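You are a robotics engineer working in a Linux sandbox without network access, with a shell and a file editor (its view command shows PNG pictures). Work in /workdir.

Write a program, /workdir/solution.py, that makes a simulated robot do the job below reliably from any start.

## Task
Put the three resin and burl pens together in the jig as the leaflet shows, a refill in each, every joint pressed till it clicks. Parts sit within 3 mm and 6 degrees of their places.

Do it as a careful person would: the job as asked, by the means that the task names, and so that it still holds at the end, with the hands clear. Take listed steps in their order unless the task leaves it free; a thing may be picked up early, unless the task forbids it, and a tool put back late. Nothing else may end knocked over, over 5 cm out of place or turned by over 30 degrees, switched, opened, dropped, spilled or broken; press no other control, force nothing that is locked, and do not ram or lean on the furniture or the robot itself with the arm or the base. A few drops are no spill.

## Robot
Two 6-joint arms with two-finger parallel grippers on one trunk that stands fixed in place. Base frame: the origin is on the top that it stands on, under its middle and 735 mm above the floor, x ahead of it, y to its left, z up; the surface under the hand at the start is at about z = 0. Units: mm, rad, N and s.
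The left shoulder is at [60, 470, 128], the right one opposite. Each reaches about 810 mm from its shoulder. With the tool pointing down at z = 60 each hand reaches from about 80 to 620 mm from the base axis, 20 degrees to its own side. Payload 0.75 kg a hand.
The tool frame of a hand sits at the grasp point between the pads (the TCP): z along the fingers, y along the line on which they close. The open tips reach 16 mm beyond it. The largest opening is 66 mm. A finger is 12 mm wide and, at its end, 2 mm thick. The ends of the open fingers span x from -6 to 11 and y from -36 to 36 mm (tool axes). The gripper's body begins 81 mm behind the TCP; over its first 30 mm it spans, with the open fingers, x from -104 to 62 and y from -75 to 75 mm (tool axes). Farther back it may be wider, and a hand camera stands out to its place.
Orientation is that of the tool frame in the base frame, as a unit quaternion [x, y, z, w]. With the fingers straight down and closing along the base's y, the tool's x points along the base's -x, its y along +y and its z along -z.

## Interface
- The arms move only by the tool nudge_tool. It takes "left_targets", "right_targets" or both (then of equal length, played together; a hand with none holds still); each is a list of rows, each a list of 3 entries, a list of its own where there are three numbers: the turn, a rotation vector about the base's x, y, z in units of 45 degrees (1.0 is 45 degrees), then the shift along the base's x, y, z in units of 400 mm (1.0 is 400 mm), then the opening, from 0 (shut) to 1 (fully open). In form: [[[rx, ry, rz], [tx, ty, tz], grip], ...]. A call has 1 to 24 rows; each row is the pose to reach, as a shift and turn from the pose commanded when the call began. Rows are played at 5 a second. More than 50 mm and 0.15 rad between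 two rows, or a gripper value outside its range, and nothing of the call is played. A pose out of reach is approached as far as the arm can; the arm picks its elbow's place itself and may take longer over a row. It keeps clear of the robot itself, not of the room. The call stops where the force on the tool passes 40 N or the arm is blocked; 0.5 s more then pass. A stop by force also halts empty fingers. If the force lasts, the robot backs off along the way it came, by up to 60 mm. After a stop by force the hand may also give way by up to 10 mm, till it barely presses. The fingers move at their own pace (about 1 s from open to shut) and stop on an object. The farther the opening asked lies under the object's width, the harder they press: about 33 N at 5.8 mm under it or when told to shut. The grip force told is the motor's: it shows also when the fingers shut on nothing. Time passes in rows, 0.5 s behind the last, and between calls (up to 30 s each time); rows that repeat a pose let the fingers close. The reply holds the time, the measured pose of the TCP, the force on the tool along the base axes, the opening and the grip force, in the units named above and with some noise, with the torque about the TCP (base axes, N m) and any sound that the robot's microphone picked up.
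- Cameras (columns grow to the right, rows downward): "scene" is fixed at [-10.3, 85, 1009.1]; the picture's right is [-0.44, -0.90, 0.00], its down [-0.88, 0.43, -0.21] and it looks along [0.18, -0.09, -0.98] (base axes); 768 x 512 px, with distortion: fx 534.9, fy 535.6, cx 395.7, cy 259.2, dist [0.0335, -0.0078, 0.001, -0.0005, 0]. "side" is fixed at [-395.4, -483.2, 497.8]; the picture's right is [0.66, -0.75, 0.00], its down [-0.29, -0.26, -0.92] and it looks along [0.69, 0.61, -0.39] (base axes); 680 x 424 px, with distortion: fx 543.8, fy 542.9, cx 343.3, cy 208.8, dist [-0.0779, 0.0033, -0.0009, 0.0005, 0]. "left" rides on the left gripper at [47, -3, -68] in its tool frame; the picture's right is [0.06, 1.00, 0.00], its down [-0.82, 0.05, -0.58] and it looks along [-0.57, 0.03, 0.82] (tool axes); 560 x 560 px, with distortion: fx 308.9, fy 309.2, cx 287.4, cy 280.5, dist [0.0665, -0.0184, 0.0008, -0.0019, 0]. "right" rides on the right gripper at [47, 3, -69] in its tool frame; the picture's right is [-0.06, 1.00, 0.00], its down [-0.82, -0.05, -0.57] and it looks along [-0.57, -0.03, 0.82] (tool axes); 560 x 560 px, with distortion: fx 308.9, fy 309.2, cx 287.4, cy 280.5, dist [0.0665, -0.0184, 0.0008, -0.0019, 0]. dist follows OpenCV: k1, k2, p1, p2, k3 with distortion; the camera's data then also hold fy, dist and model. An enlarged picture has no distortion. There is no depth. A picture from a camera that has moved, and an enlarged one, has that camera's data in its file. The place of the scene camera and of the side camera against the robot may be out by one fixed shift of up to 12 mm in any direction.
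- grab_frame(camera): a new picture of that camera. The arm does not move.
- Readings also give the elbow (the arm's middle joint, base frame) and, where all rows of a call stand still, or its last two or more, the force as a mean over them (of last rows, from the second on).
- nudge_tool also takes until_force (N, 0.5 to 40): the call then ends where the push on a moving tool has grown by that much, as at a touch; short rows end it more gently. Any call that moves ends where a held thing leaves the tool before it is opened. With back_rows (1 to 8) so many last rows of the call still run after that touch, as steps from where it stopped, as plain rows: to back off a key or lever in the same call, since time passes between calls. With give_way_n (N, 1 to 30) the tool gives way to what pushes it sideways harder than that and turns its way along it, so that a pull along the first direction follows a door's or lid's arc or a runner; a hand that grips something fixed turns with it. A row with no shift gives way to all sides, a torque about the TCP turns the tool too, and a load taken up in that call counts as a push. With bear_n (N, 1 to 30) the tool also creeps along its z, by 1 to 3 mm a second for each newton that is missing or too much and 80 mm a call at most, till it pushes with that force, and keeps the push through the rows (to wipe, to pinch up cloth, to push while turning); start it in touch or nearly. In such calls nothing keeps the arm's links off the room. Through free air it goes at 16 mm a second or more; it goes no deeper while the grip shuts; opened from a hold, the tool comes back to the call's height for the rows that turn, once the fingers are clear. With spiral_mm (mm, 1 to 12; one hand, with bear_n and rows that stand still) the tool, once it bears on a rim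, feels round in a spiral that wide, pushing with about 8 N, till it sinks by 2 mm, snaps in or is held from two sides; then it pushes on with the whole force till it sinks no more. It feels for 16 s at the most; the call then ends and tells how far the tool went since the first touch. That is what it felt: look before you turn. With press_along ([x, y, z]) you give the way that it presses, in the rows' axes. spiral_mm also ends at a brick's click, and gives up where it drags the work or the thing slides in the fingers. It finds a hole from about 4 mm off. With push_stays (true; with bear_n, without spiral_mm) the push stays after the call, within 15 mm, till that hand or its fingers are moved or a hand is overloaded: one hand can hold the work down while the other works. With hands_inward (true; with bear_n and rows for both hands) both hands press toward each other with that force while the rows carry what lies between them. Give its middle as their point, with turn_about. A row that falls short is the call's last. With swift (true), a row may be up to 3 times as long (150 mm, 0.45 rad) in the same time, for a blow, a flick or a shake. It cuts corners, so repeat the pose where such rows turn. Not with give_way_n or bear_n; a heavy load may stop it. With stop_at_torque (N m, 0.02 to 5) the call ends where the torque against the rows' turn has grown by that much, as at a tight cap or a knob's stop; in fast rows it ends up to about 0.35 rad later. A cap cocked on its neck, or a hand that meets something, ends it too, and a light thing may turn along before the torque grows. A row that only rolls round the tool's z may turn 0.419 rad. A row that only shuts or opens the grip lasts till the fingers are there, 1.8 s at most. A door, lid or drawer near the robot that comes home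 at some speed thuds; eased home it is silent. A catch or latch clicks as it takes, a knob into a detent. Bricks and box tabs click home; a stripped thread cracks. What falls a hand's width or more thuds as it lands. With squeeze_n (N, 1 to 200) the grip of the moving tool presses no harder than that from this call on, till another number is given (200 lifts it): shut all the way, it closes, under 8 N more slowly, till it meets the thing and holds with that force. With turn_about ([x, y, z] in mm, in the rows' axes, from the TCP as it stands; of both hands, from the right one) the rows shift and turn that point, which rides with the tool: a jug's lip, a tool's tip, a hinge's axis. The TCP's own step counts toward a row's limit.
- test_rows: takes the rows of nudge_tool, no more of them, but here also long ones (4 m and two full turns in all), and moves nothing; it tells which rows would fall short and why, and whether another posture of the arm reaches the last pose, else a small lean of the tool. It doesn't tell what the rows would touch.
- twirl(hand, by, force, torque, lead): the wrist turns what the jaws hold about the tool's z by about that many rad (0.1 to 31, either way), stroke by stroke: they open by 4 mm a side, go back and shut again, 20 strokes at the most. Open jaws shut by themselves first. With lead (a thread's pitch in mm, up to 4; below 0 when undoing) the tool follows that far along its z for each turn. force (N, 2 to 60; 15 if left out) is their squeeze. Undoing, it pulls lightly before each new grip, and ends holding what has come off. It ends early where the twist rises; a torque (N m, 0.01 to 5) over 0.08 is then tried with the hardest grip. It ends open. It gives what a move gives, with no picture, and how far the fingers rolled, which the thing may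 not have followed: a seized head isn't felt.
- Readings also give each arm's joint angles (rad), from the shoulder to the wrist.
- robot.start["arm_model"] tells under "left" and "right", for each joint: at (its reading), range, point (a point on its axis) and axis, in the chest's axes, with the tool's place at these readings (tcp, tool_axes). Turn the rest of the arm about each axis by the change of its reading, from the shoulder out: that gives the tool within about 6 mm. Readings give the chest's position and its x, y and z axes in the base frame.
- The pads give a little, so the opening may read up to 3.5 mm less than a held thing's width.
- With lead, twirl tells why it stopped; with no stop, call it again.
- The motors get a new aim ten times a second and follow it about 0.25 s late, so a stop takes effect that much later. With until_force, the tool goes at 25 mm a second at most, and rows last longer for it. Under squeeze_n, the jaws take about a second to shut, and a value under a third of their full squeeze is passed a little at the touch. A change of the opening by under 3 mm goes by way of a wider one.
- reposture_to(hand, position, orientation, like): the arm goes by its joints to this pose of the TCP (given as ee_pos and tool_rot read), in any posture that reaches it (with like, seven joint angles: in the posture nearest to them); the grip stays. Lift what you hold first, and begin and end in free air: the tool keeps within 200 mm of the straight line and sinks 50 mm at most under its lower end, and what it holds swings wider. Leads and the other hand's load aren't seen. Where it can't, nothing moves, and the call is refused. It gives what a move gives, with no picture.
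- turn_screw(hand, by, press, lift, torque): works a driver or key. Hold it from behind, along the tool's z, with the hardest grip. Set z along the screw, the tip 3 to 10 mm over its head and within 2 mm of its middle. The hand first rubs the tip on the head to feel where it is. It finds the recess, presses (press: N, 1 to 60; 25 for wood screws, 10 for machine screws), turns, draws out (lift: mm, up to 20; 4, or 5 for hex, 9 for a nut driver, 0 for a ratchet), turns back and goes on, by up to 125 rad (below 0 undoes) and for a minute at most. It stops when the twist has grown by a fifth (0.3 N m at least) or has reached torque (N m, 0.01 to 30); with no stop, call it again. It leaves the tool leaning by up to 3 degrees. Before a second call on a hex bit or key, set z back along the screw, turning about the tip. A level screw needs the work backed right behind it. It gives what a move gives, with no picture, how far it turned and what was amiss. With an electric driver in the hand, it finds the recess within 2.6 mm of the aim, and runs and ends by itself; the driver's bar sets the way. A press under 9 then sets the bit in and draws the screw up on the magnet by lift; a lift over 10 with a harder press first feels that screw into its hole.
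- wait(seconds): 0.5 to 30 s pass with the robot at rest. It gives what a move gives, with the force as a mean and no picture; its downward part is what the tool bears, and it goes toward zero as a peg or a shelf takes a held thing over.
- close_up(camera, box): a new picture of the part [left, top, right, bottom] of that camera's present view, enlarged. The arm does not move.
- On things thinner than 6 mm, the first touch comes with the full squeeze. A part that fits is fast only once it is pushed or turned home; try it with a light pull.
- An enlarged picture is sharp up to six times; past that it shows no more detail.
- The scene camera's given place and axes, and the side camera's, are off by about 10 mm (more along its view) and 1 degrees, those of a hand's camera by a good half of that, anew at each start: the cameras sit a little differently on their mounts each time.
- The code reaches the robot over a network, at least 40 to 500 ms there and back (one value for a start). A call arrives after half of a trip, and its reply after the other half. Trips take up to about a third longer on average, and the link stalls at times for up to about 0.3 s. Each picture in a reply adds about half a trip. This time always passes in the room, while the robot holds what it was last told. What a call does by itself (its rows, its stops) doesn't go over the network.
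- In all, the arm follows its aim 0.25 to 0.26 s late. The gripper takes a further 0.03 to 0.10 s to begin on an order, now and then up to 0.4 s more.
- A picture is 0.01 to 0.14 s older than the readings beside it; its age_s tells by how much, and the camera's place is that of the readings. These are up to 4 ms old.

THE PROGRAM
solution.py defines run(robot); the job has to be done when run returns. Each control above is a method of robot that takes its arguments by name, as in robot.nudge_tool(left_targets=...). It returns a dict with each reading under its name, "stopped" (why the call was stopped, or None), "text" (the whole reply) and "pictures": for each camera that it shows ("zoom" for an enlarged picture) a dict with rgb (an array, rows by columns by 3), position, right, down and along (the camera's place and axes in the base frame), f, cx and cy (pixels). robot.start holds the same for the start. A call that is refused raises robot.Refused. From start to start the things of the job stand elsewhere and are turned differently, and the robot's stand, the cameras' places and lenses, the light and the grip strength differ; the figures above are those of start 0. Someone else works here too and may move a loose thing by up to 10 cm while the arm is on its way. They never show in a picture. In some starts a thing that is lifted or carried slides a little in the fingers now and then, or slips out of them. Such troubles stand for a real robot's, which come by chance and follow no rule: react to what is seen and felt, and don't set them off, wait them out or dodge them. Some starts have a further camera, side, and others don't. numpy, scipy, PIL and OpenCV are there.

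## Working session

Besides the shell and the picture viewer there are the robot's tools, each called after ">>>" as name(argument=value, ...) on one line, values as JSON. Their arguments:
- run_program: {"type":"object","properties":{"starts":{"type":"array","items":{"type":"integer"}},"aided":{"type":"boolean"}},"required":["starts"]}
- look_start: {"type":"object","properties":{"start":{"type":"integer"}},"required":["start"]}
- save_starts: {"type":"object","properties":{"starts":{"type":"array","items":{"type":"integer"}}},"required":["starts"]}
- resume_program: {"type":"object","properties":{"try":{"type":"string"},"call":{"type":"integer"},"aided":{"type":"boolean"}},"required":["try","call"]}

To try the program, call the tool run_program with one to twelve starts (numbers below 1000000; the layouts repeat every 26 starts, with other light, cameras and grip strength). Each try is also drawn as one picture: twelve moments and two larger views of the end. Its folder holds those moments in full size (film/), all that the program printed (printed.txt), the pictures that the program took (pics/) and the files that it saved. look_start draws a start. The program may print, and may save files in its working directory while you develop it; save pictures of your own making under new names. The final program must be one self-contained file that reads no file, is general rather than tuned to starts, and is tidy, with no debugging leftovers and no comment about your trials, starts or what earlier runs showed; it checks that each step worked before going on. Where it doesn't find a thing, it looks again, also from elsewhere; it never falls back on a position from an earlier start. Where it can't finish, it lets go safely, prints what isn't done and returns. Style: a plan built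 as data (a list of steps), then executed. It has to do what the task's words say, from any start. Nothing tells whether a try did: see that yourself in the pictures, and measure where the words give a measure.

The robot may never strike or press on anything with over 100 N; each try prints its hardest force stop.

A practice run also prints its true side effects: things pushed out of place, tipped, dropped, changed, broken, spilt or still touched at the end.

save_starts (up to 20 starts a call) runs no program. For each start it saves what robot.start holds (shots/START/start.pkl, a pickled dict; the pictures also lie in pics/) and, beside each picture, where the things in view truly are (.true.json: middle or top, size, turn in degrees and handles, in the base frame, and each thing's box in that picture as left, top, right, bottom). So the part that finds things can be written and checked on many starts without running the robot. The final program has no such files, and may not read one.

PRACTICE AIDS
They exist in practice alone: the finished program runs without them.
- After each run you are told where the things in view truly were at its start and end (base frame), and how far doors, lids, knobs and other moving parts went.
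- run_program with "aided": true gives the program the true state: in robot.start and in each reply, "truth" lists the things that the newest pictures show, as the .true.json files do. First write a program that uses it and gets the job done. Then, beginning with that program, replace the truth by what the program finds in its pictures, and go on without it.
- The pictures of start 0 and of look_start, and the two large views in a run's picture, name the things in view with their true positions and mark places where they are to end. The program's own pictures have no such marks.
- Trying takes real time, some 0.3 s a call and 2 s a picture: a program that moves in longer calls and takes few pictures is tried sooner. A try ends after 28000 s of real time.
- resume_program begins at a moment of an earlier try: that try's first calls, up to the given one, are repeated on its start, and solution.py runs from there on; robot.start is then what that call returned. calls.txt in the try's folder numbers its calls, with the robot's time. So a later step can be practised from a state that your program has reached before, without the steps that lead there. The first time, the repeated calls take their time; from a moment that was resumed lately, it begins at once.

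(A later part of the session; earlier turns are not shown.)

```bash
cd /workdir && sed -n 1400,1900p solution.py
```

```text
            return path
    least, path = max(tried, key=lambda scored: scored[0])
    if least < -8:
        raise Trouble(f"no clear way for the {arm.side} arm")
    return path


# ------------------------------------------------------------------------------------ the bench

PENS = {"teal": "gold", "red": "silver", "purple": "black"}   # resin and metal, as in the leaflet
NO_LOAD = np.zeros((0, 3))
# Lines of sight in the tool's axes: between open fingers, before their tips, and past a load.
BETWEEN, BEFORE, ASIDE = (-0.5, 0.0, 1.0), (-0.24, 0.0, 1.0), (-0.16, 0.3, 1.0)


class Bench:
    """What is known of the things on the bench, and the looking that keeps it true."""

    def __init__(self, robot):
        self.robot = robot
        self.arms = [Arm(robot, side) for side in ("left", "right")]
        self.parked = []
        self.jig = pose()
        self.leaflet = None
        self.stations = {}      # the y of each pen's hole in the jig
        self.parts = [Part(kind, colour) for kind in (LONG, SHORT) for colour in PENS]
        self.clicks = dict.fromkeys(PENS, 0)
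        self.active = self.arms[0]
        self.held = None        # the part in a hand
        self.holder = None      # that hand's arm
        self.hold = None        # the part's pose in the tool's frame

    def placed(self, but=()):
        return [part for part in self.parts
                if part.pose is not None and part is not self.held and part not in but]

    def part(self, kind, pen):
        colour = pen if kind.resin or kind is REFILL else PENS[pen]
        return next(part for part in self.parts if part.kind is kind and part.colour == colour)

    def upright(self, kind, pen):
        """Where a part belongs, with its pen standing straight."""
        return self.jig @ pose((HOLE_X, self.stations[pen], kind.seat))

    def pen(self, pen):
        """The parts that are in a pen so far, from the lowest on."""
        return [part for part in (self.part(kind, pen) for kind in (NIB, LONG, BAND, REFILL, SHORT, CAP))
                if part.fitted]

    def clicks_in(self, pen, joints):
        """How many of a pen's joints are fast, counting for it what was heard since the last call."""
        for arm in self.arms:
            self.clicks[pen] = min(joints, self.clicks[pen] + arm.clicks)
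            arm.clicks = 0
        return self.clicks[pen]

    def pen_at(self, point):
        """The parts of the pen that stands at a point."""
        return [part for part in self.placed() if part.fitted and np.linalg.norm((part.middle - point)[:2]) < 25]

    # Moving about

    def obstacles(self, but=()):
        blocks = [block((-900, -1500, -50), (900, 1500, 0))]
        blocks += [block(low, high) for low, high, _ in (BOARD, *RACKS)]
        blocks += [block(low, high, self.jig) for low, high, _ in JIG]
        blocks += [column(pose((x, y, 0)), radius, top) for x, y, radius, top in PEGS + POSTS]
        for part in self.placed(but):
            blocks.append(column(part.pose, part.kind.shape.radius, part.kind.shape.length))
            if part.kind.shape.clip:
                blocks.append(block(*part.kind.shape.clip[:2], part.pose))
        for side in (1, -1):
            edge = max([CLUTTER_FROM] + [side * part.middle[1] + 25 for part in self.placed()])
            blocks.append(block((-130, side * (edge + 200) - 200, 0), (400, side * (edge + 200) + 200, CLUTTER_TOP)))
        if self.leaflet is None:
            blocks.append(block((0, -400, -150), (305, 400, 0), leaflet_pose(160, 0, 0)))
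        else:
            blocks.append(block((0, -210, -150), (305, 210, 0), self.leaflet))
        stand = self.arms[0].calibration.origin()
        blocks += [column(stand, 56, 90), column(stand, 24, 700)]
        for arm in self.arms:
            foot = arm.calibration.origin() @ pose((*arm.linkage.shoulder[:2], 0))
            blocks += [column(foot, 105, 22), column(foot, 68, 150)]
        return Obstacles(blocks)

    def load(self, arm):
        if arm is not self.holder:
            return NO_LOAD
        return carry(self.hold, self.held.kind.shape.hull[::3])

    def travel(self, arm, tool):
        """Take an arm to a pose, with the other one out of the way."""
        for other in self.arms:
            if other is not arm:
                self.park(other)
        goal = arm.angles(tool)
        if goal is None:
            raise Trouble(f"out of the {arm.side} arm's reach")
        self.active, self.parked = arm, [other for other in self.parked if other is not arm]
        arm.follow(route(arm, goal, self.obstacles(), self.load(arm)))

    def park(self, arm):
        if arm not in self.parked:
            goal = PARKED * (1 if arm.side == "left" else -1, 1, 1, 1, 1, 1)
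            arm.follow(route(arm, goal, self.obstacles(), self.load(arm)))
            self.parked.append(arm)

    def vantage(self, point, distance, heading, arms, sight=BETWEEN, tilt=0):
        """An arm and a pose from which its camera sees a point, about along a heading."""
        obstacles, options = self.obstacles(), []
        for arm in arms:
            for swing in (0, 15, -15, 30, -30, 50, -50, 75, -75):
                for more in (0, 12, -12, 24, -24, 36):
                    for side in (1, -1):
                        tool = hand_pose((0, 0, 0), heading + swing, tilt + more)
                        seen = arm.calibration.mount()[:3, 3] + distance * unit(np.multiply(sight, (1, side, 1)))
                        tool = shifted(tool, point - carry(tool, seen))
                        q = arm.angles(tool)
                        if q is not None and arm.linkage.slack(q) > 0.1:
                            options.append((abs(swing) + 1.5 * abs(more) + 10 * (arm in self.parked), arm, tool, q))
        for _, arm, tool, q in sorted(options, key=lambda option: option[0]):
            if obstacles.gaps(arm, q, arm.opening, self.load(arm)).min() > 15:
                return arm, tool
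        raise Trouble("no place to look from")

    def view(self, point, distance, heading, arms, **options):
        """Go and look at a point.  Returns the arm and its picture."""
        arm, tool = self.vantage(np.asarray(point, float), distance, heading, arms, **options)
        self.travel(arm, tool)
        return arm, arm.look()

    # Looking

    def screen(self, picture, point, but=()):
        """Hide in the picture the known parts that are nearer to its camera than a point."""
        eye = picture.pose[:3, 3]
        surfaces = [part.surface() for part in self.placed(but)]
        if self.held and self.held not in but:
            surfaces.append(carry(self.holder.tool @ self.hold, self.held.kind.shape.hull))
        for surface in surfaces:
            ahead = surface[carry(inverse(picture.pose), surface)[:, 2] > 12]
            if len(ahead) > 3 and np.linalg.norm(surface.mean(0) - eye) < np.linalg.norm(point - eye):
                picture.hide(picture.project(ahead), picture.focal[0] / 300)

    def find_bench(self):
        """Tell the arms roughly where the board is: by a fixed camera, else by their own."""
        def pictures():
            yield from (Picture(self.robot.start["pictures"][name]) for name in ("scene", "side")
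                        if name in self.robot.start["pictures"])
            for arm in self.arms:
                arm.line(shifted(arm.tool, (-130, 0, 90)), 20)
            yield Picture(self.robot.grab_frame(camera="scene")["pictures"]["scene"])
            yield from (arm.picture() for arm in self.arms)

        for picture in pictures():
            board = find_board(picture)
            if board is not None:
                for arm in self.arms:
                    arm.calibration.base = inverse(board)
                return
        raise Trouble("the board is not in sight")

    def find_jig(self, picture, wander=2.0):
        """Measure the jig again, if the picture shows it; the pens go with it."""
        yaws = np.arange(-3, 3.1) * 5 if wander > 10 else [0]
        match = locate(picture, jig_outline, self.jig, spread((0.15, 0.15, wander / 2), (wander, wander, 0.5)),
                       [rolled(self.jig, yaw) for yaw in yaws], worth=50)
        if match.share < 0.45 or match.found < (60 if wander > 10 else 25):
            return False
        change = level(match.pose) @ inverse(self.jig)
        self.jig = level(match.pose)
        for part in self.parts:
            if part.fitted:
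                part.pose = change @ part.pose
        return True

    def measure(self, part, picture, wander, least=0.4):
        """Measure a resting part again.  Tells whether at least this share of its outline shows there."""
        def trust(frame, wander):
            twist = 4 if kind is CAP else 0.1
            if part.fitted and kind is REFILL:
                return spread((0.2, 0.2, twist), (0.4, 0.4, 2 * wander))
            if part.fitted:
                return spread((1.2 * wander, 1.2 * wander, twist), (0.8, 0.8, 0.4 * wander),
                              (0, 0, HOLE_FLOOR - kind.seat))
            if part.racked and kind is REFILL:
                return spread((wander, wander, twist), (0.4, 0.4, 0.3), (0, 0, kind.rack[3] / 2))
            if part.racked:
                return spread((1.5, 1.5, twist), (wander, wander, 0.5))
            return rest_trust(kind, frame, wander)

        def likely(frame):
            return kind is not REFILL or is_blue(picture, frame)

        kind, pen = part.kind, self.pen_at(part.middle) if part.fitted else []
        floor = kind.sunk if part.fitted else kind.rack[3] if part.racked else -99.0
        self.screen(picture, part.middle, [part, *pen])
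        match = match_part(picture, kind, floor, part.pose, trust, wander, likely=likely)
        if match.share < least or match.found < 15 or not likely(match.pose):
            return False
        part.pose = match.pose
        for other in pen if kind is not REFILL else ():
            other.pose = advanced(match.pose, other.pose[2, 3] - match.pose[2, 3])
        return True

    def confirm(self, part, arm, wander, least=0.4):
        """Look closely at a part that is to be taken; it counts as missing if it is not there."""
        before = part.middle
        picture = arm.close_up(part.surface())
        there = self.measure(part, picture, wander, least)
        if there and part.kind.resin and np.linalg.norm(part.middle - before) > 6:
            there = resin_overlap(picture, resin_mask(picture, part.colour), part.kind, part.pose) > 0.3
        if not there:
            part.lose()
            raise Trouble("it is not where it was")

    def measure_hold(self, picture, slip, floor=-99.0):
        """Measure how the held part sits in the fingers, if it may have slid by so many millimetres."""
        def trust(frame, slip):
            hold = inverse(tool) @ frame
            axes = frame_along((0, 0, 0), UP, np.cross(hold[1, :3], UP))[:3, :3]
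            return spread((0.7, 2.5 * slip, 3 * slip if kind is CAP else 0.1), (0.6 * slip, 0.4, slip),
                          carry(inverse(hold), PINCH), axes)

        kind, tool = self.held.kind, self.holder.tool
        self.screen(picture, carry(tool, PINCH), [self.held, *self.pen_at(carry(tool, PINCH))])
        swung = [tool @ pose(PINCH, turn((0, angle, 0))) @ pose(UP * slid - PINCH) @ self.hold
                 for angle in np.radians(np.arange(-24, 25, 3)) for slid in (-4, 0, 4)]
        match = match_part(picture, kind, floor, tool @ self.hold, trust, slip, swung)
        if match.share < 0.4 or match.found < (7 if kind is REFILL else 15):
            return False
        self.hold = inverse(tool) @ match.pose
        return True


# ------------------------------------------------------------------------------------ choosing grips

HOVER = 28.0     # how far the tool stands back for its last look at a part
RELEASE = 12.0   # how much wider than a part the fingers open to let it go
SPARE_PLACES = [(x, y) for x in (65, 100) for y in (-80, 0, 80)] + [(x, y) for x in (-35, 35) for y in (-150, 150)]


@dataclass
class Grip:
    cost: float
    arm: Arm
    hold: np.ndarray   # the part's pose in the tool's frame
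    roll: float        # about the part's axis, as it rests
    opening: float


def hold_at(pinch, tilt):
    """A part held at a height, the tool tilted against its axis with the camera toward its lower end."""
    return pose(PINCH) @ inverse(hand_pose(UP * pinch, 0, tilt))


def finger_reach(hold):
    """The lowest height of a held part to which the fingertips reach."""
    return carry(inverse(hold), [(x, 0, TIP_Z) for x in TIP_X])[:, 2].min()


def tool_for(frame, hold, roll):
    return rolled(frame, roll) @ inverse(hold)


def rise(part):
    """How far a part is lifted straight up before it travels."""
    return 14 + (0 if not part.racked else 26 if part.kind is CAP else part.kind.rack[3])


def strain(arm, tools, opening, obstacles):
    """How awkward these poses are for an arm; infinite where it can't take them or would touch."""
    costs = []
    for tool in tools:
        q = arm.angles(tool)
        if q is None or arm.linkage.slack(q) < 0.04:
            return math.inf
        gaps = obstacles.gaps(arm, q, opening)
        if gaps.min() < 0.3:
            return math.inf
        costs.append(5 * max(0, 0.3 - arm.linkage.slack(q)) + 4 * max(0, 0.85 - q[2])
                     + (np.maximum(1 - gaps / 9, 0) ** 2 + 2 * np.maximum(1 - gaps / 3, 0) ** 2).sum())
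    return max(costs)


def blindness(arm, tool, point, obstacles):
    """How much is in the way between the hand's camera and a point."""
    eye = carry(tool, arm.calibration.mount()[:3, 3])
    sight = np.linspace(eye, point + 25 * unit(eye - point), 12)
    return 2.5 * max(0, 1 - obstacles.distances(sight).min() / 10)


def sees_below(arm, hold):
    """Whether the hand's camera sees the mouth under a part in this hold."""
    return arm.lens.shows(arm.lens.pixels(carry(inverse(arm.calibration.mount()) @ hold, -22 * UP)), 12)


def best_grip(arm, part, hold, obstacles, limit=math.inf):
    """The easiest way to take a resting part in a given hold, if there is one below a limit of cost."""
    if part.lying:
        across = carry(inverse(part.pose), part.pose[:3, 3] + UP * (-1 if hold[2, 0] > 0 else 1))
        rolls = [math.degrees(math.atan2(across[1], across[0]))]
    else:
        rolls = [0] if part.kind is CAP else range(-180, 180, 15)
    grips = []
    for roll in rolls:
        tool = tool_for(part.pose, hold, roll)
        tools = [tool, advanced(tool, -HOVER), shifted(tool, UP * rise(part))]
        for room, cost in ((13, 0), (7, 0.8)):
            opening = 2 * part.kind.shape.radius + room
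            cost += max(strain(arm, tools, opening, obstacles), strain(arm, tools[:1], opening - room, obstacles))
            if cost < limit:
                cost += (0.15 * abs(arm.angles(tool)[5]) + part.staleness(tool)
                         + blindness(arm, tools[1], carry(tool, PINCH), obstacles))
                grips.append(Grip(cost, arm, hold, roll, opening))
    return next((grip for grip in sorted(grips, key=lambda grip: grip.cost)
                 if grip.cost < limit and not arm.fouls(tool_for(part.pose, hold, grip.roll))),
                Grip(math.inf, arm, hold, 0, 0))


def best_roll(arm, part, seat, hold, obstacles):
    """(cost, roll) of the easiest way to put a held part into its seat."""
    kind, options = part.kind, []
    mouth = carry(seat, UP * kind.entry)
    for roll in sorted(range(-180, 180, 10), key=abs):
        if kind is CAP and options and min(options)[0] < math.inf:
            break   # a cap that goes in askew has to be turned afterwards
        tool = tool_for(seat, hold, roll)
        tools = [shifted(tool, UP * (kind.entry + 12)), tool, advanced(tool, -HOVER)]
        if kind is REFILL:
            tools[1:] = [shifted(tool, UP * (kind.entry - 24))]
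        cost = strain(arm, tools, 2 * kind.shape.radius + RELEASE, obstacles)
        if cost < math.inf:
            outward = unit((tool[:3, 3] - carry(arm.calibration.origin(), arm.linkage.shoulder)) * (1, 1, 0))
            cost += (0.8 * (tool[:3, 1] @ outward) ** 2 + 0.3 * max(0, tool[:3, 0] @ outward)
                     + blindness(arm, shifted(tools[0], -8 * UP), mouth, obstacles) + part.staleness(tool)
                     + (3 + abs(roll) / 30 if kind is CAP and roll else 0))
        options.append((cost, roll))
    return min(options)


class Planner:
    """Chooses the arm and the hold by which a part gets into its pen."""

    def __init__(self, bench, part, pen):
        self.bench, self.part, self.kind = bench, part, part.kind
        self.seat = bench.upright(part.kind, pen)
        self.round_seat = bench.obstacles(but=[part, *bench.pen(pen)])
        self.round_part = self.round_seat if part.fitted else bench.obstacles(but=[part])
        self.seat_costs = {}

    def direct(self, part):
        """The best grip by which the part, resting so, can go straight into its seat, or None."""
        best = Grip(math.inf, None, None, 0, 0)
        for (rank, pinch), tilt, twist, arm in product(
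                enumerate(self.kind.pinches), (52, 60, 68, 75) if part.lying else (0, 12, 24, 36, 48, 60),
                (0, -13, 13, -26, 26) if self.kind is CAP else (0,), self.bench.arms):
            cost = 0.4 * rank + tilt / 25 + abs(twist) / 60 + 0.1 * (arm in self.bench.parked)
            pinch += max(0, self.kind.shoulder + 2.7 - finger_reach(hold_at(pinch, tilt)))
            hold, key = rolled(hold_at(pinch, tilt), -twist), (pinch, tilt, twist, arm.side)
            if cost >= best.cost or not sees_below(arm, hold):
                continue
            if key not in self.seat_costs:
                self.seat_costs[key] = best_roll(arm, self.part, self.seat, hold, self.round_seat)[0]
            cost += 0 if part.fitted and self.kind is not CAP else self.seat_costs[key]
            if cost < best.cost:
                grip = best_grip(arm, part, hold, self.round_part, best.cost - cost)
                grip.cost += cost
                best = min(best, grip, key=lambda option: option.cost)
        return best if best.cost < math.inf else None

    def relay(self):
        """A grip, and the tool's pose for putting the part down where it can be taken better."""
        part, shape = self.part, self.kind.shape
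        tilts = [side * tilt for side in (1, -1) for tilt in (90, 105, 75, 120, 60)] if part.lying else (0, 24, 48)
        grips = [best_grip(arm, part, hold_at(pinch, tilt), self.round_part)
                 for pinch, tilt, arm in product(self.kind.pinches, tilts, self.bench.arms)]
        options = [(grip.cost + rest.cost, grip, rest) for grip in sorted(grips, key=lambda grip: grip.cost)[:4]
                   if grip.cost < math.inf for rest in self.rests(grip.arm, grip.hold, part.lying)]
        return min(options, key=lambda option: option[0])[1:] if options else (None, None)

    def spare_place(self, arm, hold):
        """The tool's pose that brings a part in this hold down on a free spot of the board."""
        options, surface = [], self.kind.shape.surface()
        for (x, y), heading, tilt in product(SPARE_PLACES, range(-90, 91, 30), (-30, -15, 0, 15, 30, 45)):
            tool = hand_pose((0, 0, 0), heading, tilt)
            points = carry(tool @ hold, surface)
            shift = (x, y, BOARD_TOP + 2) - np.r_[points.mean(0)[:2], points[:, 2].min()]
            room = np.sort(self.round_part.distances(points + shift).min(1))[1]
            if room > 3:
                cost = strain(arm, [shifted(tool, shift)], 2 * self.kind.shape.radius + RELEASE, self.round_part)
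                options.append((cost + 3 * abs((tool @ hold)[2, 2]) + max(0, 15 - room), shifted(tool, shift)))
        cost, tool = min(options, key=lambda option: option[0], default=(math.inf, None))
        if cost == math.inf:
            raise Trouble("there is no place to put it down")
        return tool

    def rests(self, arm, hold, lying):
        """Free places where a part in this hold can be put down, and taken again for its seat."""
        shape = self.kind.shape
        for x, y in product((-160, 75, 105), range(-300, 301, 60)):
            ground = grounds((x, y, 0))[0]
            frames = ([lying_pose(shape, (x, y, ground + shape.radius), heading) for heading in range(0, 360, 30)]
                      if lying else [pose((x, y, ground))])
            for frame in frames:
                resting = Part(self.kind, self.part.colour, frame)
                if np.sort(self.round_part.distances(resting.surface()).min(1))[2] < 22:
                    continue
                put = best_grip(arm, resting, hold, self.round_part)
                again = self.direct(resting) if put.cost < 3 else None
                if again:
                    yield Rest(put.cost + again.cost, frame, put.roll)


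@dataclass
class Rest:
    cost: float
    frame: np.ndarray
    roll: float


# ------------------------------------------------------------------------------------ seeking

SURE, LIKELY = 0.72, 0.5   # scores of a recognised part
STAR = np.vstack([np.eye(3), -np.eye(3)])


class Missing(Trouble):
    """A part has been looked for everywhere in vain."""


class Search:
    """Looks over the work area for missing parts."""

    def __init__(self, bench, missing, near):
        self.bench, self.scores, self.near = bench, dict.fromkeys(missing, 0.0), np.asarray(near)

    def views(self):
        """Points to look at, each with a distance and a heading: from ahead, from the sides, from ahead."""
        def nearest_first(xs, ys):
            return sorted(product(xs, ys, [BOARD_TOP]), key=lambda point: np.linalg.norm(point - self.near))

        return ([(point, 330, 0) for point in nearest_first([-10], (-330, -110, 110, 330))]
                + [(point, 260, -70 * np.sign(point[1]))
                   for point in nearest_first((-130, 90), (-300, -100, 100, 300))]
                + [(point, 330, 0) for point in nearest_first((-100, 100), (-380, -200, 0, 200, 380))])

    def sweep(self, views, sight, study=lambda picture: True):
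        """Go through views until the parts are found and the study of the pictures is content."""
        for count, view in enumerate(views):
            try:
                arm, picture = self.bench.view(*view, self.bench.arms, sight=sight)
            except Trouble:
                continue
            if arm.calibrated:
                content = study(picture)
                self.spot(arm, picture)
                if content and min(self.scores.values()) > (SURE if count < 4 else LIKELY + 0.05):
                    break
        for part, score in self.scores.items():
            if score < LIKELY:
                part.pose = None

    def spot(self, arm, picture):
        """Look closely at whatever in the picture may be one of the parts."""
        bench, scores = self.bench, self.scores
        for colour in {part.colour for part in scores}:
            sought = [part for part in scores if part.colour == colour]
            known = [part for part in bench.placed() if scores.get(part, 1) > SURE]
            for point in self.candidates(picture, sought[0], known):
                if all(scores[part] > SURE for part in sought):
                    break
                zoom = arm.close_up(point + (90 if sought[0].kind is REFILL else 48) * STAR)
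                bench.screen(zoom, point, [part for part in bench.parts if part not in known])
                kinds = (LONG, SHORT) if sought[0].kind.resin else [sought[0].kind]
                score, frame, kind = max(((*recognise(zoom, zoom.project(point), kind, colour), kind)
                                          for kind in kinds), key=lambda scored: scored[0])
                for part in sought:
                    if part.kind is kind and score > max(scores[part], 0.35):
                        scores[part], part.pose = score, frame

    def candidates(self, picture, part, known):
        """Places where something looks like a part and is none of the known things."""
        bench = self.bench
        things = [carry(bench.jig, box_points((DOT_X - 6, y - 6, JIG_TOP), (DOT_X + 6, y + 6, JIG_TOP), 12))
                  for y in STATION_Y]
        if part.kind.resin:
            mask = resin_mask(picture, part.colour)
            things += [other.surface() for other in known if other.colour == part.colour and other.kind.resin]
        elif part.kind is REFILL:
            mask = resin_mask(picture, "blue")
            things += [other.surface() for other in known]
        else:
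            mask = odd_mask(picture)
            things += [other.surface() for other in known]
            things += [box_points(low, high, 999) for low, high, _ in (*RACKS, *LABELS)]
            things += [carry(bench.jig, box_points(low, high, 999)) for low, high, _ in JIG]
            things += [box_points((x - radius, y - radius, BOARD_TOP), (x + radius, y + radius, top), 99)
                       for x, y, radius, top in PEGS + POSTS]
        for points in things:
            if carry(inverse(picture.pose), points)[:, 2].min() > 12:
```

```bash
cd /workdir && sed -n 1900,2200p solution.py
```

```text
            if carry(inverse(picture.pose), points)[:, 2].min() > 12:
                mask &= 1 - picture.patch(picture.project(points), 3)
        points = [picture.on_level(pixel, 30)[0] for pixel in blobs(mask, 12 if part.kind is REFILL else 25)]
        if not part.kind.resin:
            points = [point for point in (*points[:14], np.r_[self.near[:2], 30]) if abs(point[1]) < 380]
            points.sort(key=lambda point: np.linalg.norm((point - self.near)[:2]))
        return [point for point in points if self.in_work_area(point) and picture.shows(picture.project(point))
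                and np.linalg.norm(point - picture.pose[:3, 3]) < 520][:4]

    def in_work_area(self, point):
        if self.bench.leaflet is not None:
            _, across, before = carry(inverse(self.bench.leaflet), point)
            if before < 4 and abs(across) < 205:
                return False
        return np.all((point[:2] > WORK_AREA[0]) & (point[:2] < WORK_AREA[1]))


class Survey:
    """Finds the jig, the leaflet and every part at the start, and tells their colours."""

    def __init__(self, bench):
        self.bench, self.leaflets = bench, []
        self.racked = {(kind, y): Part(kind, "", pose((kind.rack[0], kind.rack[1] * y, kind.rack[2])), racked=True)
                       for kind in (NIB, BAND, CAP, REFILL) for y in RACK_Y}
        self.colours = {key: [] for key in (*self.racked, *STATION_Y)}

    def run(self):
        bench = self.bench
        bench.find_bench()
        search = Search(bench, bench.parts, (0, -400, 0))
        bench.parts += self.racked.values()
        search.sweep(search.views(), BETWEEN, self.study)
        if not all(self.colours.values()):
            raise Trouble("the jig or a rack is not in sight")
        self.name_colours({key: np.median(found, axis=0) for key, found in self.colours.items()})

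    def study(self, picture):
        """Take from a picture what it shows of the leaflet, the jig and the racks.  Tells whether all is known."""
        bench = self.bench
        self.leaflets.append(find_leaflet(picture))
        best = max(self.leaflets, key=lambda match: match.found * match.share)
        if best.share > 0.5 and best.found > 70:
            bench.leaflet = best.pose
        samples = {key: carry(part.pose, part.kind.shape.surface(part.kind.pinches[0] - 3, part.kind.pinches[0] + 1)
                              * (0.6, 0.6, 1)) for key, part in self.racked.items()}
        if bench.find_jig(picture, 2.0 if any(self.colours[y] for y in STATION_Y) else 15.0):
            samples.update({y: carry(bench.jig, [(DOT_X + dx, y + dy, JIG_TOP) for dx in (-2, 2) for dy in (-2, 2)])
                            for y in STATION_Y})
        for key, points in samples.items():
            colour = colour_of(picture, points)
            if colour is not None:
                self.colours[key].append(colour)
        return bench.leaflet is not None and all(self.colours.values())

    def name_colours(self, colour):
        """Give each pen the hole by its dot, and each racked part its metal."""
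        self.bench.stations = dict(zip(PENS, max(permutations(STATION_Y), key=lambda order: sum(
            min(0.1, tint(colour[y], resin)) for y, resin in zip(order, PENS)))))
        for kind in (NIB, BAND, CAP):
            gold = min(RACK_Y, key=lambda y: chroma(colour[kind, y])[1] - np.log(colour[kind, y].mean()) / 4)
            black, silver = sorted(set(RACK_Y) - {gold}, key=lambda y: colour[kind, y].mean())
            for y, metal in ((gold, "gold"), (silver, "silver"), (black, "black")):
                self.racked[kind, y].colour = metal
        for y, resin in zip(RACK_Y, PENS):
            self.racked[REFILL, y].colour = resin


class Finder:
    """Looks for a part that has gone missing."""

    def __init__(self, bench, part, pen):
        self.bench, self.part, self.kind, self.pen = bench, part, part.kind, pen

    def find(self):
        """Look in its pen, at the place where it rested last, round where it was lost, and everywhere."""
        bench, part = self.bench, self.part
        search = Search(bench, [part], (0, 0, 0) if part.last is None else part.lost_at)
        views = search.views()
        if part.last is not None:
            over_pen = np.linalg.norm((part.lost_at - bench.upright(self.kind, self.pen)[:3, 3])[:2]) < 25
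            if (over_pen and self.in_pen(0, bench.arms)) or self.where_it_was():
                return
            views[:0] = [((*part.lost_at[:2], BOARD_TOP), 250, heading) for heading in (0, 60, -60)]
        part.racked = False
        for arm in bench.arms:
            arm.opening = WIDEST
        search.sweep(views, BEFORE)
        if part.pose is None:
            raise Missing("it is nowhere in sight")

    def where_it_was(self):
        """Look at its last resting place once more, from the side."""
        bench, part = self.bench, self.part
        if part.last[2, 3] > (self.kind.rack[2] if part.racked else BOARD_TOP + self.kind.shape.radius) + 5:
            return False
        part.pose, lost_at = part.last, part.lost_at
        try:
            arm, _ = bench.view(part.middle, 190, 45 - 90 * (part.middle[1] > 0), bench.arms, sight=BEFORE, tilt=24)
            bench.confirm(part, arm, 3, LIKELY + 0.05)
        except Trouble:
            part.pose, part.lost_at = None, lost_at
        return part.pose is not None

    def in_pen(self, heading, arms):
        """Look whether it is in its pen, at whatever height."""
        bench, part, kind = self.bench, self.part, self.kind
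        below = [other for other in bench.pen(self.pen) if other is not part and other.kind is not REFILL]
        part.pose, part.fitted, part.racked = bench.upright(kind, self.pen), True, False
        span = [carry(part.pose, UP * height) for height in (kind.entry - 40, kind.shape.length + kind.entry / 2)]
        arm, _ = bench.view(np.mean(span, axis=0), 190, heading, arms, sight=BEFORE, tilt=36)
        picture = arm.close_up(np.vstack([point + 12 * STAR for point in span]))
        if below:
            bench.measure(below[-1], picture, 1.5)
        seat = advanced(below[-1].pose, kind.seat - below[-1].kind.seat) if below else part.pose
        seat = frame_along(seat[:3, 3], seat[:3, 2], bench.jig[:3, 0])
        for height in range(0, 70, 5) if kind is REFILL else range(0, int(kind.tight) + 1, 4):
            part.pose = advanced(seat, height)
            if (kind is not REFILL or is_blue(picture, part.pose)) and bench.measure(part, picture, 1.5):
                return True
        part.pose, part.fitted = None, False
        return False


# ------------------------------------------------------------------------------------ the work

PRESSES = (3, 6, 9, 12, 14, 16, 18, 20, 23, 26, 29)   # N
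HARD = 18   # from this force on, a part may slide in the fingers
# Where a mouth is felt for: along the camera's view, in which it judges worst, and across it.
PROBES = ((0, 0), (0, 0), (0.7, 0), (-0.7, 0), (0, 0), (0, 0.7), (0, -0.7), (1.5, 0), (-1.5, 0), (0, 0))


class Handler:
    """Takes a part up and puts it down."""

    def __init__(self, bench, kind, pen):
        self.bench, self.kind, self.pen, self.part = bench, kind, pen, bench.part(kind, pen)

    @property
    def arm(self):
        return self.bench.active

    def points(self):
        """Points on the held part."""
        return carry(self.arm.tool @ self.bench.hold, self.kind.shape.hull)

    def fetch(self):
        """Get the part into a hand, in a hold that suits its seat."""
        planner = Planner(self.bench, self.part, self.pen)
        grip = planner.direct(self.part)
        if grip is None:
            grip, rest = planner.relay()
            self.take(grip)
            self.lift()
            self.put_down(rest)
            grip = Planner(self.bench, self.part, self.pen).direct(self.part)
        self.take(grip)
        self.lift()

    def take(self, grip):
        """Look at the part, reach round it and shut the fingers."""
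        def tool():
            return tool_for(part.pose, grip.hold, grip.roll)

        if grip is None:
            raise Trouble("there is no way to take it")
        bench, arm, part = self.bench, grip.arm, self.part
        part.tried += (tool(),)
        arm.grip(grip.opening)
        bench.view(part.middle, 190, heading_of(tool()), [arm], sight=BEFORE, tilt=10)
        least = LIKELY if self.kind.resin and not part.lying else 0.4
        bench.confirm(part, arm, 2, least)
        bench.travel(arm, advanced(tool(), -HOVER))
        bench.confirm(part, arm, 1.2, least)
        arm.line(advanced(tool(), -3), 3)
        arm.line(tool(), 1)
        if not arm.settle(tool(), aside=0.9) and np.linalg.norm((arm.tool - tool())[:3, 3]) > 3:
            raise Trouble("the hand does not get there")
        hold = inverse(arm.tool) @ rolled(part.pose, 0 if self.kind is CAP else grip.roll)
        pinch = carry(inverse(hold), PINCH)[2]
        arm.grip(0)
        if not -4.5 < arm.width - 2 * self.kind.shape.radius_at(pinch) < 2 or arm.width < 2:
            raise Trouble("the grip missed")
        bench.held, bench.holder = part, arm
        bench.hold = shifted(hold, (0, -carry(hold, UP * pinch)[1], 0))

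    def lift(self):
        part, way = self.part, self.part.pose[:3, 2] if self.part.racked else UP
        self.arm.line(shifted(self.arm.tool, way * rise(part)), 2.5, free=False)

    def let_go(self):
        """Open the fingers round the held part, which stays where it is, and draw the hand back."""
        bench, arm = self.bench, self.arm
        if bench.held:
            self.part.pose, self.part.racked = arm.tool @ bench.hold, False
        arm.grip(2 * self.kind.shape.radius + RELEASE)
        bench.held = bench.holder = None
        arm.line(advanced(arm.tool, -HOVER), 3)
        arm.command = None

    def recover(self):
        """See what the hand still holds, and get it clear of the work."""
        bench, arm = self.bench, self.arm
        if bench.held:
            arm.grip(0)
            if arm.width < 2:
                self.part.lose(carry(arm.tool, PINCH))
                bench.held = bench.holder = None
        if bench.held and not self.part.fitted:
            arm.line(shifted(arm.tool, UP * 35), 3, free=False)
        elif arm not in bench.parked:
            self.let_go()

    def set_aside(self):
        """Lower the held part to a free spot, as flat as the hand can, and let it go there."""
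        bench, arm = self.bench, self.arm
        tool = Planner(bench, self.part, self.pen).spare_place(arm, bench.hold)
        bench.travel(arm, shifted(tool, UP * 20))
        arm.line(tool, 2, free=False)
        self.let_go()
        self.part.lose()

    def put_down(self, rest):
        """Put the held part down on a rest, from which it can be taken in another hold."""
        bench, arm = self.bench, self.arm
        heading = heading_of(tool_for(rest.frame, bench.hold, rest.roll))
        bench.view(rest.frame[:3, 3], 190, heading, [arm], sight=ASIDE)
        bench.measure_hold(arm.close_up(self.points()), 2.5)
        tool = tool_for(rest.frame, bench.hold, rest.roll)
        bench.travel(arm, shifted(tool, UP * 20))
        arm.line(shifted(tool, UP * 3), 2)
        arm.inch(arm.lift_step(tool[2, 3] - 1.5 - arm.tool[2, 3]))
        self.let_go()
        self.part.pose = rest.frame


class Fitter(Handler):
    """Puts a part into its seat."""

    def __init__(self, bench, kind, pen):
        super().__init__(bench, kind, pen)
        below = [part for part in bench.pen(pen) if part is not self.part and part.kind is not REFILL]
        self.base = below[-1] if below else None
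        self.joints = sum(part.kind.tight > 0 for part in (*below, self.part))
        self.roll = 0

    @property
    def upright(self):
        return self.bench.upright(self.kind, self.pen)

    @property
    def seat(self):
        """Where the part belongs in its pen, as that leans now."""
        frame = advanced(self.base.pose, self.kind.seat - self.base.kind.seat) if self.base else self.upright
        return frame_along(frame[:3, 3], frame[:3, 2], self.bench.jig[:3, 0])

    @property
    def end(self):
        """The part's lower end, in the tool's frame."""
        return self.bench.hold[:3, 3]

    def tool(self, seat, height):
        return tool_for(advanced(seat, height), self.bench.hold, self.roll)

    def offset(self, seat):
        """Where the part's lower end is, as seen from a seat."""
        return carry(inverse(seat), carry(self.arm.tool, self.end))

    def clicked(self):
        return self.bench.clicks_in(self.pen, self.joints) == self.joints

    def measure_hold(self, slip):
        """Measure the hold with the part in its pen."""
        self.bench.measure_hold(self.arm.close_up(self.points()), slip, self.kind.sunk)

    def fit(self):
        """Do what is still to be done for the part, from wherever it is."""
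        if self.part.pose is None:
            Finder(self.bench, self.part, self.pen).find()
        if not self.part.fitted:
            if not self.bench.held:
                self.fetch()
            self.insert()
        if self.kind is REFILL:
            self.let_sink()
        else:
            self.secure()

    def insert(self):
        self.approach()
        for mouth in sorted({self.kind.entry, self.kind.tight} - {0}, reverse=True):
            for probe in PROBES:
                self.aim(mouth, probe)
                if self.press() if mouth == self.kind.tight else self.enter():
                    break
                self.raise_to(mouth + 5)
            else:
                raise Trouble("it does not go in")
        self.part.fitted = True

    def raise_to(self, height):
        for _ in range(3):
```

```bash
cd /workdir && sed -n 2200,2460p solution.py
```

```text
        for _ in range(3):
            if self.offset(self.seat)[2] < height - 2:
                self.arm.inch(self.arm.lift_step(height + 1 - self.offset(self.seat)[2]))

    def choose_roll(self):
        obstacles = self.bench.obstacles(but=self.bench.pen(self.pen))
        seat = advanced(self.seat, 3 if self.kind is NIB else 0)   # a nib may drop the last bit
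        cost, self.roll = best_roll(self.arm, self.part, seat, self.bench.hold, obstacles)
        return cost < math.inf

    def approach(self):
        """Look at the jig, the pen and the held part, and go over the seat."""
        bench, arm = self.bench, self.arm
        self.choose_roll()
        _, picture = bench.view(carry(self.seat, UP * self.kind.entry), 230 if self.kind is REFILL else 190,
                                heading_of(self.tool(self.seat, 0)), [arm], sight=ASIDE, tilt=12)
        if not bench.measure_hold(arm.close_up(self.points()), 2.5):
            raise Trouble("it sits badly in the fingers")
        bench.screen(picture, bench.jig[:3, 3])
        jig_shows = bench.find_jig(picture)
        if not (bench.measure(self.base, arm.close_up(self.base.surface()), 1.5) if self.base else jig_shows):
            bench.find_jig(bench.view(bench.jig[:3, 3], 350, 0, [arm], sight=ASIDE)[1], 40)
            raise Trouble("its pen is not as it was")
        if not self.choose_roll():
            raise Trouble("it sits badly in the fingers")
        self.part.tried += (self.tool(self.seat, 0),)
        tilt = 180 - lean(bench.hold)
        bench.travel(arm, self.tool(self.seat, self.kind.entry + np.interp(tilt, (10, 45), (24, 12))))

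    def look(self, wander):
        """Measure the held part and the pen under it in one picture.  Tells whether the pen showed."""
        bench = self.bench
        mouth = self.base.surface() if self.base else carry(self.seat, UP * self.kind.entry) + 12 * np.eye(3)
        picture = self.arm.close_up(np.vstack([self.points(), mouth]))
        if not bench.measure_hold(picture, 0.6 * wander):
            raise Trouble("it slid in the fingers")
        return not self.base or bench.measure(self.base, picture, wander)

    def aim(self, mouth, probe):
        """Bring the part's lower end to where the shoulder's swing will take it into a mouth of the pen."""
        def tool(height):
            swing = arm.slopes(arm.q, self.end)[:, 1]
            # Round the refill, the short barrel can bring a toppled pen back upright.
            righting = kind is SHORT and mouth == kind.tight and tries < 2 and lean(self.seat) > 1.2
            return shifted(self.tool(self.upright if righting else self.seat, mouth),
                           aside + height * swing / swing[2])

        arm, kind = self.arm, self.kind
        aside = turn(UP * math.radians(heading_of(arm.tool))) @ (probe[0] - 0.7 * (kind is REFILL), probe[1], 0)
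        if kind is CAP and mouth == kind.entry:
            aside = aside - 1.5 * rolled(self.seat, self.roll)[:3, 0]   # so that the clip passes the barrel's top
        leeway = 0.6 if mouth == kind.tight or kind is REFILL else 1.2
        for tries in range(5):
            if not self.look(0.5 if tries else 1.0) and tries:
                raise Trouble("its pen is not as it was")
            height = self.offset(self.seat)[2] - mouth
            miss = np.linalg.norm(carry(arm.tool, self.end) - carry(tool(height), self.end))
            askew = lean(inverse(self.upright) @ arm.tool @ self.bench.hold) > 1.3 + 0.4 * tries
            if miss < leeway + 0.12 * tries and 1 < height < 6.5 and not askew:
                break
            if height > 11 or askew:
                upright = self.tool(self.upright, mouth)
                arm.line(shifted(upright, carry(tool(8), self.end) - carry(upright, self.end)), 2)
            arm.settle(tool(4), self.end, 1.0 if height > 11 else leeway, 2.2)

    def sink(self, mouth, depth):
        """Lower the part into a mouth in steps too short to push hard.  Returns how deep it got."""
        def deep():
            return mouth - self.offset(self.seat)[2]

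        stalls = 0
        while deep() < depth and stalls < (3 if deep() > 2 else 2 if deep() < -1 else 1):
            before = max(deep(), 0)
            self.arm.inch(self.arm.lift_step(deep() - min(before + 7, depth + 4) - 2 * stalls))
            stalls = stalls + 1 if deep() < before + 1.5 else 0
        return deep()

    def enter(self):
        """Lower the part where it goes without force.  Tells whether it went in."""
        arm, kind = self.arm, self.kind
        if self.sink(kind.entry, 6) < 4.2:
            return False
        if kind is REFILL:
            picture = arm.close_up(np.vstack([self.points(), self.base.surface()]))
            self.bench.measure(self.base, picture, 1.0)
            if (np.linalg.norm(self.offset(self.seat)[:2]) > 3.5
                    or not fills_bore(picture, arm.tool @ self.bench.hold, self.base.pose)):
                return False
            arm.line(self.tool(self.seat if lean(self.seat) < 1 else self.upright, kind.entry - 20), 2, free=False)
        if kind is NIB:
            arm.line(self.tool(self.upright, 2), 2, free=False)
        return True

    def press(self, least=0):
        """Push the part along the pen with more and more force, and with so many newtons at least.

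        Tells whether it went in.
        """
        arm, kind, extra = self.arm, self.kind, np.zeros(6)
        aimed, above = arm.tool, self.offset(self.seat)[2]

        def bear(force):
            height = self.offset(self.seat)[2]
            if height > kind.tight - 3:
                goal, axis = shifted(aimed, self.seat[:3, 2] * (height - above)), self.seat[:3, 2]
            else:
                goal, axis = self.tool(self.upright, height), UP
            miss = arm.bear(goal, self.end, -force * axis, extra)
            extra[:] = extra + 0.3 * miss if force > 5 else 0

        if self.sink(kind.tight, 0.1) < -2.5:
            return False
        for force in PRESSES:
            if force == HARD:
                self.measure_hold(1.5)
            height = self.offset(self.seat)[2]
            if height < -7 or (force > 9 and height > kind.tight - 2):
                break
            bear(force)
            if self.clicked() and force >= least:
                for eased in (force + 2, force, 3, 0):
                    bear(eased)
                if self.clicked():
                    return True
        extra[:] = 0
        bear(0)
        return self.clicked() or self.offset(self.seat)[2] < kind.tight - 3

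    def retake(self):
        """Take hold of the part where it is in its pen."""
        grip = Planner(self.bench, self.part, self.pen).direct(self.part)
        self.take(grip)
        self.roll = grip.roll
        if self.kind is CAP:
            self.choose_roll()

    def let_sink(self):
        """Let the refill slide down the pen, and see that it gets to the bottom."""
        bench, part = self.bench, self.part
        if not bench.held and carry(inverse(self.seat), part.pose[:3, 3])[2] > 3:
            self.retake()
            self.arm.inch(self.arm.lift_step(5))
        if bench.held:
            self.let_go()
        if not Finder(bench, part, self.pen).in_pen(heading_of(self.arm.tool), [self.arm]):
            part.lose()
            raise Trouble("it is not in its pen")
        if carry(inverse(self.seat), part.pose[:3, 3])[2] > 3:
            raise Trouble("it has not sunk")

    def gapes(self):
        """Whether the part stands too high.  The cap does so as soon as any joint is open."""
        return carry(inverse(self.upright), self.part.pose[:3, 3])[2] > (0.25 if self.kind is CAP else 3)

    def stands_well(self):
        """Whether the part stands straight enough: a cap for good, another one for the next step."""
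        top = UP * self.kind.shape.length
        off = carry(inverse(self.upright), carry(self.part.pose, top)) - top
        twist = math.degrees(step_between(self.upright, self.part.pose)[2]) * (self.kind is CAP)
        return np.linalg.norm(off[:2]) < (2 if self.kind is CAP else 4) and abs(twist) < 4 and not self.gapes()

    def straighten(self):
        """Stand the pen upright.  It is lifted a little for that, as its tip would stick and bend it."""
        def inch_to(height):
            arm.inch(arm.lift_step(height - self.offset(self.upright)[2]))

        arm = self.arm
        self.measure_hold(1.0)
        resting = -0.3 if self.clicked() else max(-0.3, self.offset(self.upright)[2])
        goal = self.tool(self.upright, resting + 1.8)
        inch_to(resting + 1.8)
        if np.linalg.norm(step_between(arm.tool, goal)[:3]) > math.radians(1.2):
            arm.line(shifted(goal, UP), 1.5, free=False)
        arm.settle(goal, self.end, aside=0.7 if self.kind is CAP else 1.2, upward=1.2)
        inch_to(resting)

    def secure(self):
        """Let go with the joint fast and the pen upright; take hold again as long as either is amiss."""
        bench, part = self.bench, self.part
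        for attempt in range(4):
            gaping = not bench.held and self.gapes()
            if not bench.held:
                self.retake()
            for tries in range(3):
                self.straighten()
                if tries == 2 or not self.kind.tight or (self.clicked() and not gaping):
                    break
                gaping = not self.press(least=6)
            self.let_go()
            part.pose = rolled(self.upright, self.roll if self.kind is CAP else 0)
            bench.confirm(part, self.arm, 1.5)
            if self.clicked() and (self.stands_well() or attempt == 3):
                return
        raise Trouble("it has not clicked")

    def check(self):
        """Look at the finished pen from afar, and set it straight if it leans."""
        bench = self.bench
        _, picture = bench.view(self.part.middle, 170, 0, bench.arms, sight=BEFORE, tilt=12)
        bench.screen(picture, bench.jig[:3, 3])
        bench.find_jig(picture)
        bench.confirm(self.part, self.arm, 1.5)
        if not (self.stands_well() and self.clicked()):
            self.secure()


# ------------------------------------------------------------------------------------ the plan

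# The leaflet's steps, each for all three pens, and then a last look at each pen.
PLAN = ([(Fitter.fit, kind, pen) for kind in (NIB, LONG, BAND, REFILL, SHORT, CAP) for pen in PENS]
        + [(Fitter.check, CAP, pen) for pen in PENS])
ATTEMPTS, SEARCHES = 6, 2   # for each step


def attempted(action, robot):
    """Do something; returns the trouble that it ran into, or None."""
    try:
        action()
    except (Trouble, robot.Refused, ValueError, cv2.error) as trouble:
        return trouble
    return None


def perform(bench, action, kind, pen):
    """Carry out a step of the plan, with fresh attempts after troubles.  Returns the last trouble."""
    if bench.held not in (None, bench.part(kind, pen)):
        return Trouble("a hand is full")
    searches = 0
    for attempt in range(1, ATTEMPTS + 1):
        fitter = Fitter(bench, kind, pen)
        trouble = attempted(lambda: (action if fitter.part.fitted else Fitter.fit)(fitter), bench.robot)
        if trouble is None:
            break
        attempted(fitter.recover, bench.robot)
        if bench.held and attempt % 3 == 0:
            attempted(fitter.set_aside, bench.robot)
        searches += isinstance(trouble, Missing)
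        if searches == SEARCHES:
            break
    return trouble


def work(bench):
    """Go through the plan; a pen whose step fails is left as it is.  Returns what is not done."""
    undone = {}
    for action, kind, pen in PLAN:
        trouble = None if pen in undone else perform(bench, action, kind, pen)
        if trouble:
            undone[pen] = f"the {pen} pen, from its {kind.name} on ({trouble})"
    return list(undone.values())


def run(robot):
    bench = Bench(robot)
    trouble = attempted(Survey(bench).run, robot)
    undone = [f"all three pens ({trouble})"] if trouble else work(bench)
    for arm in bench.arms:
        attempted(lambda: bench.park(arm), robot)
    print("Not done: " + "; ".join(undone) + "." if undone else "All three pens are done.")
```

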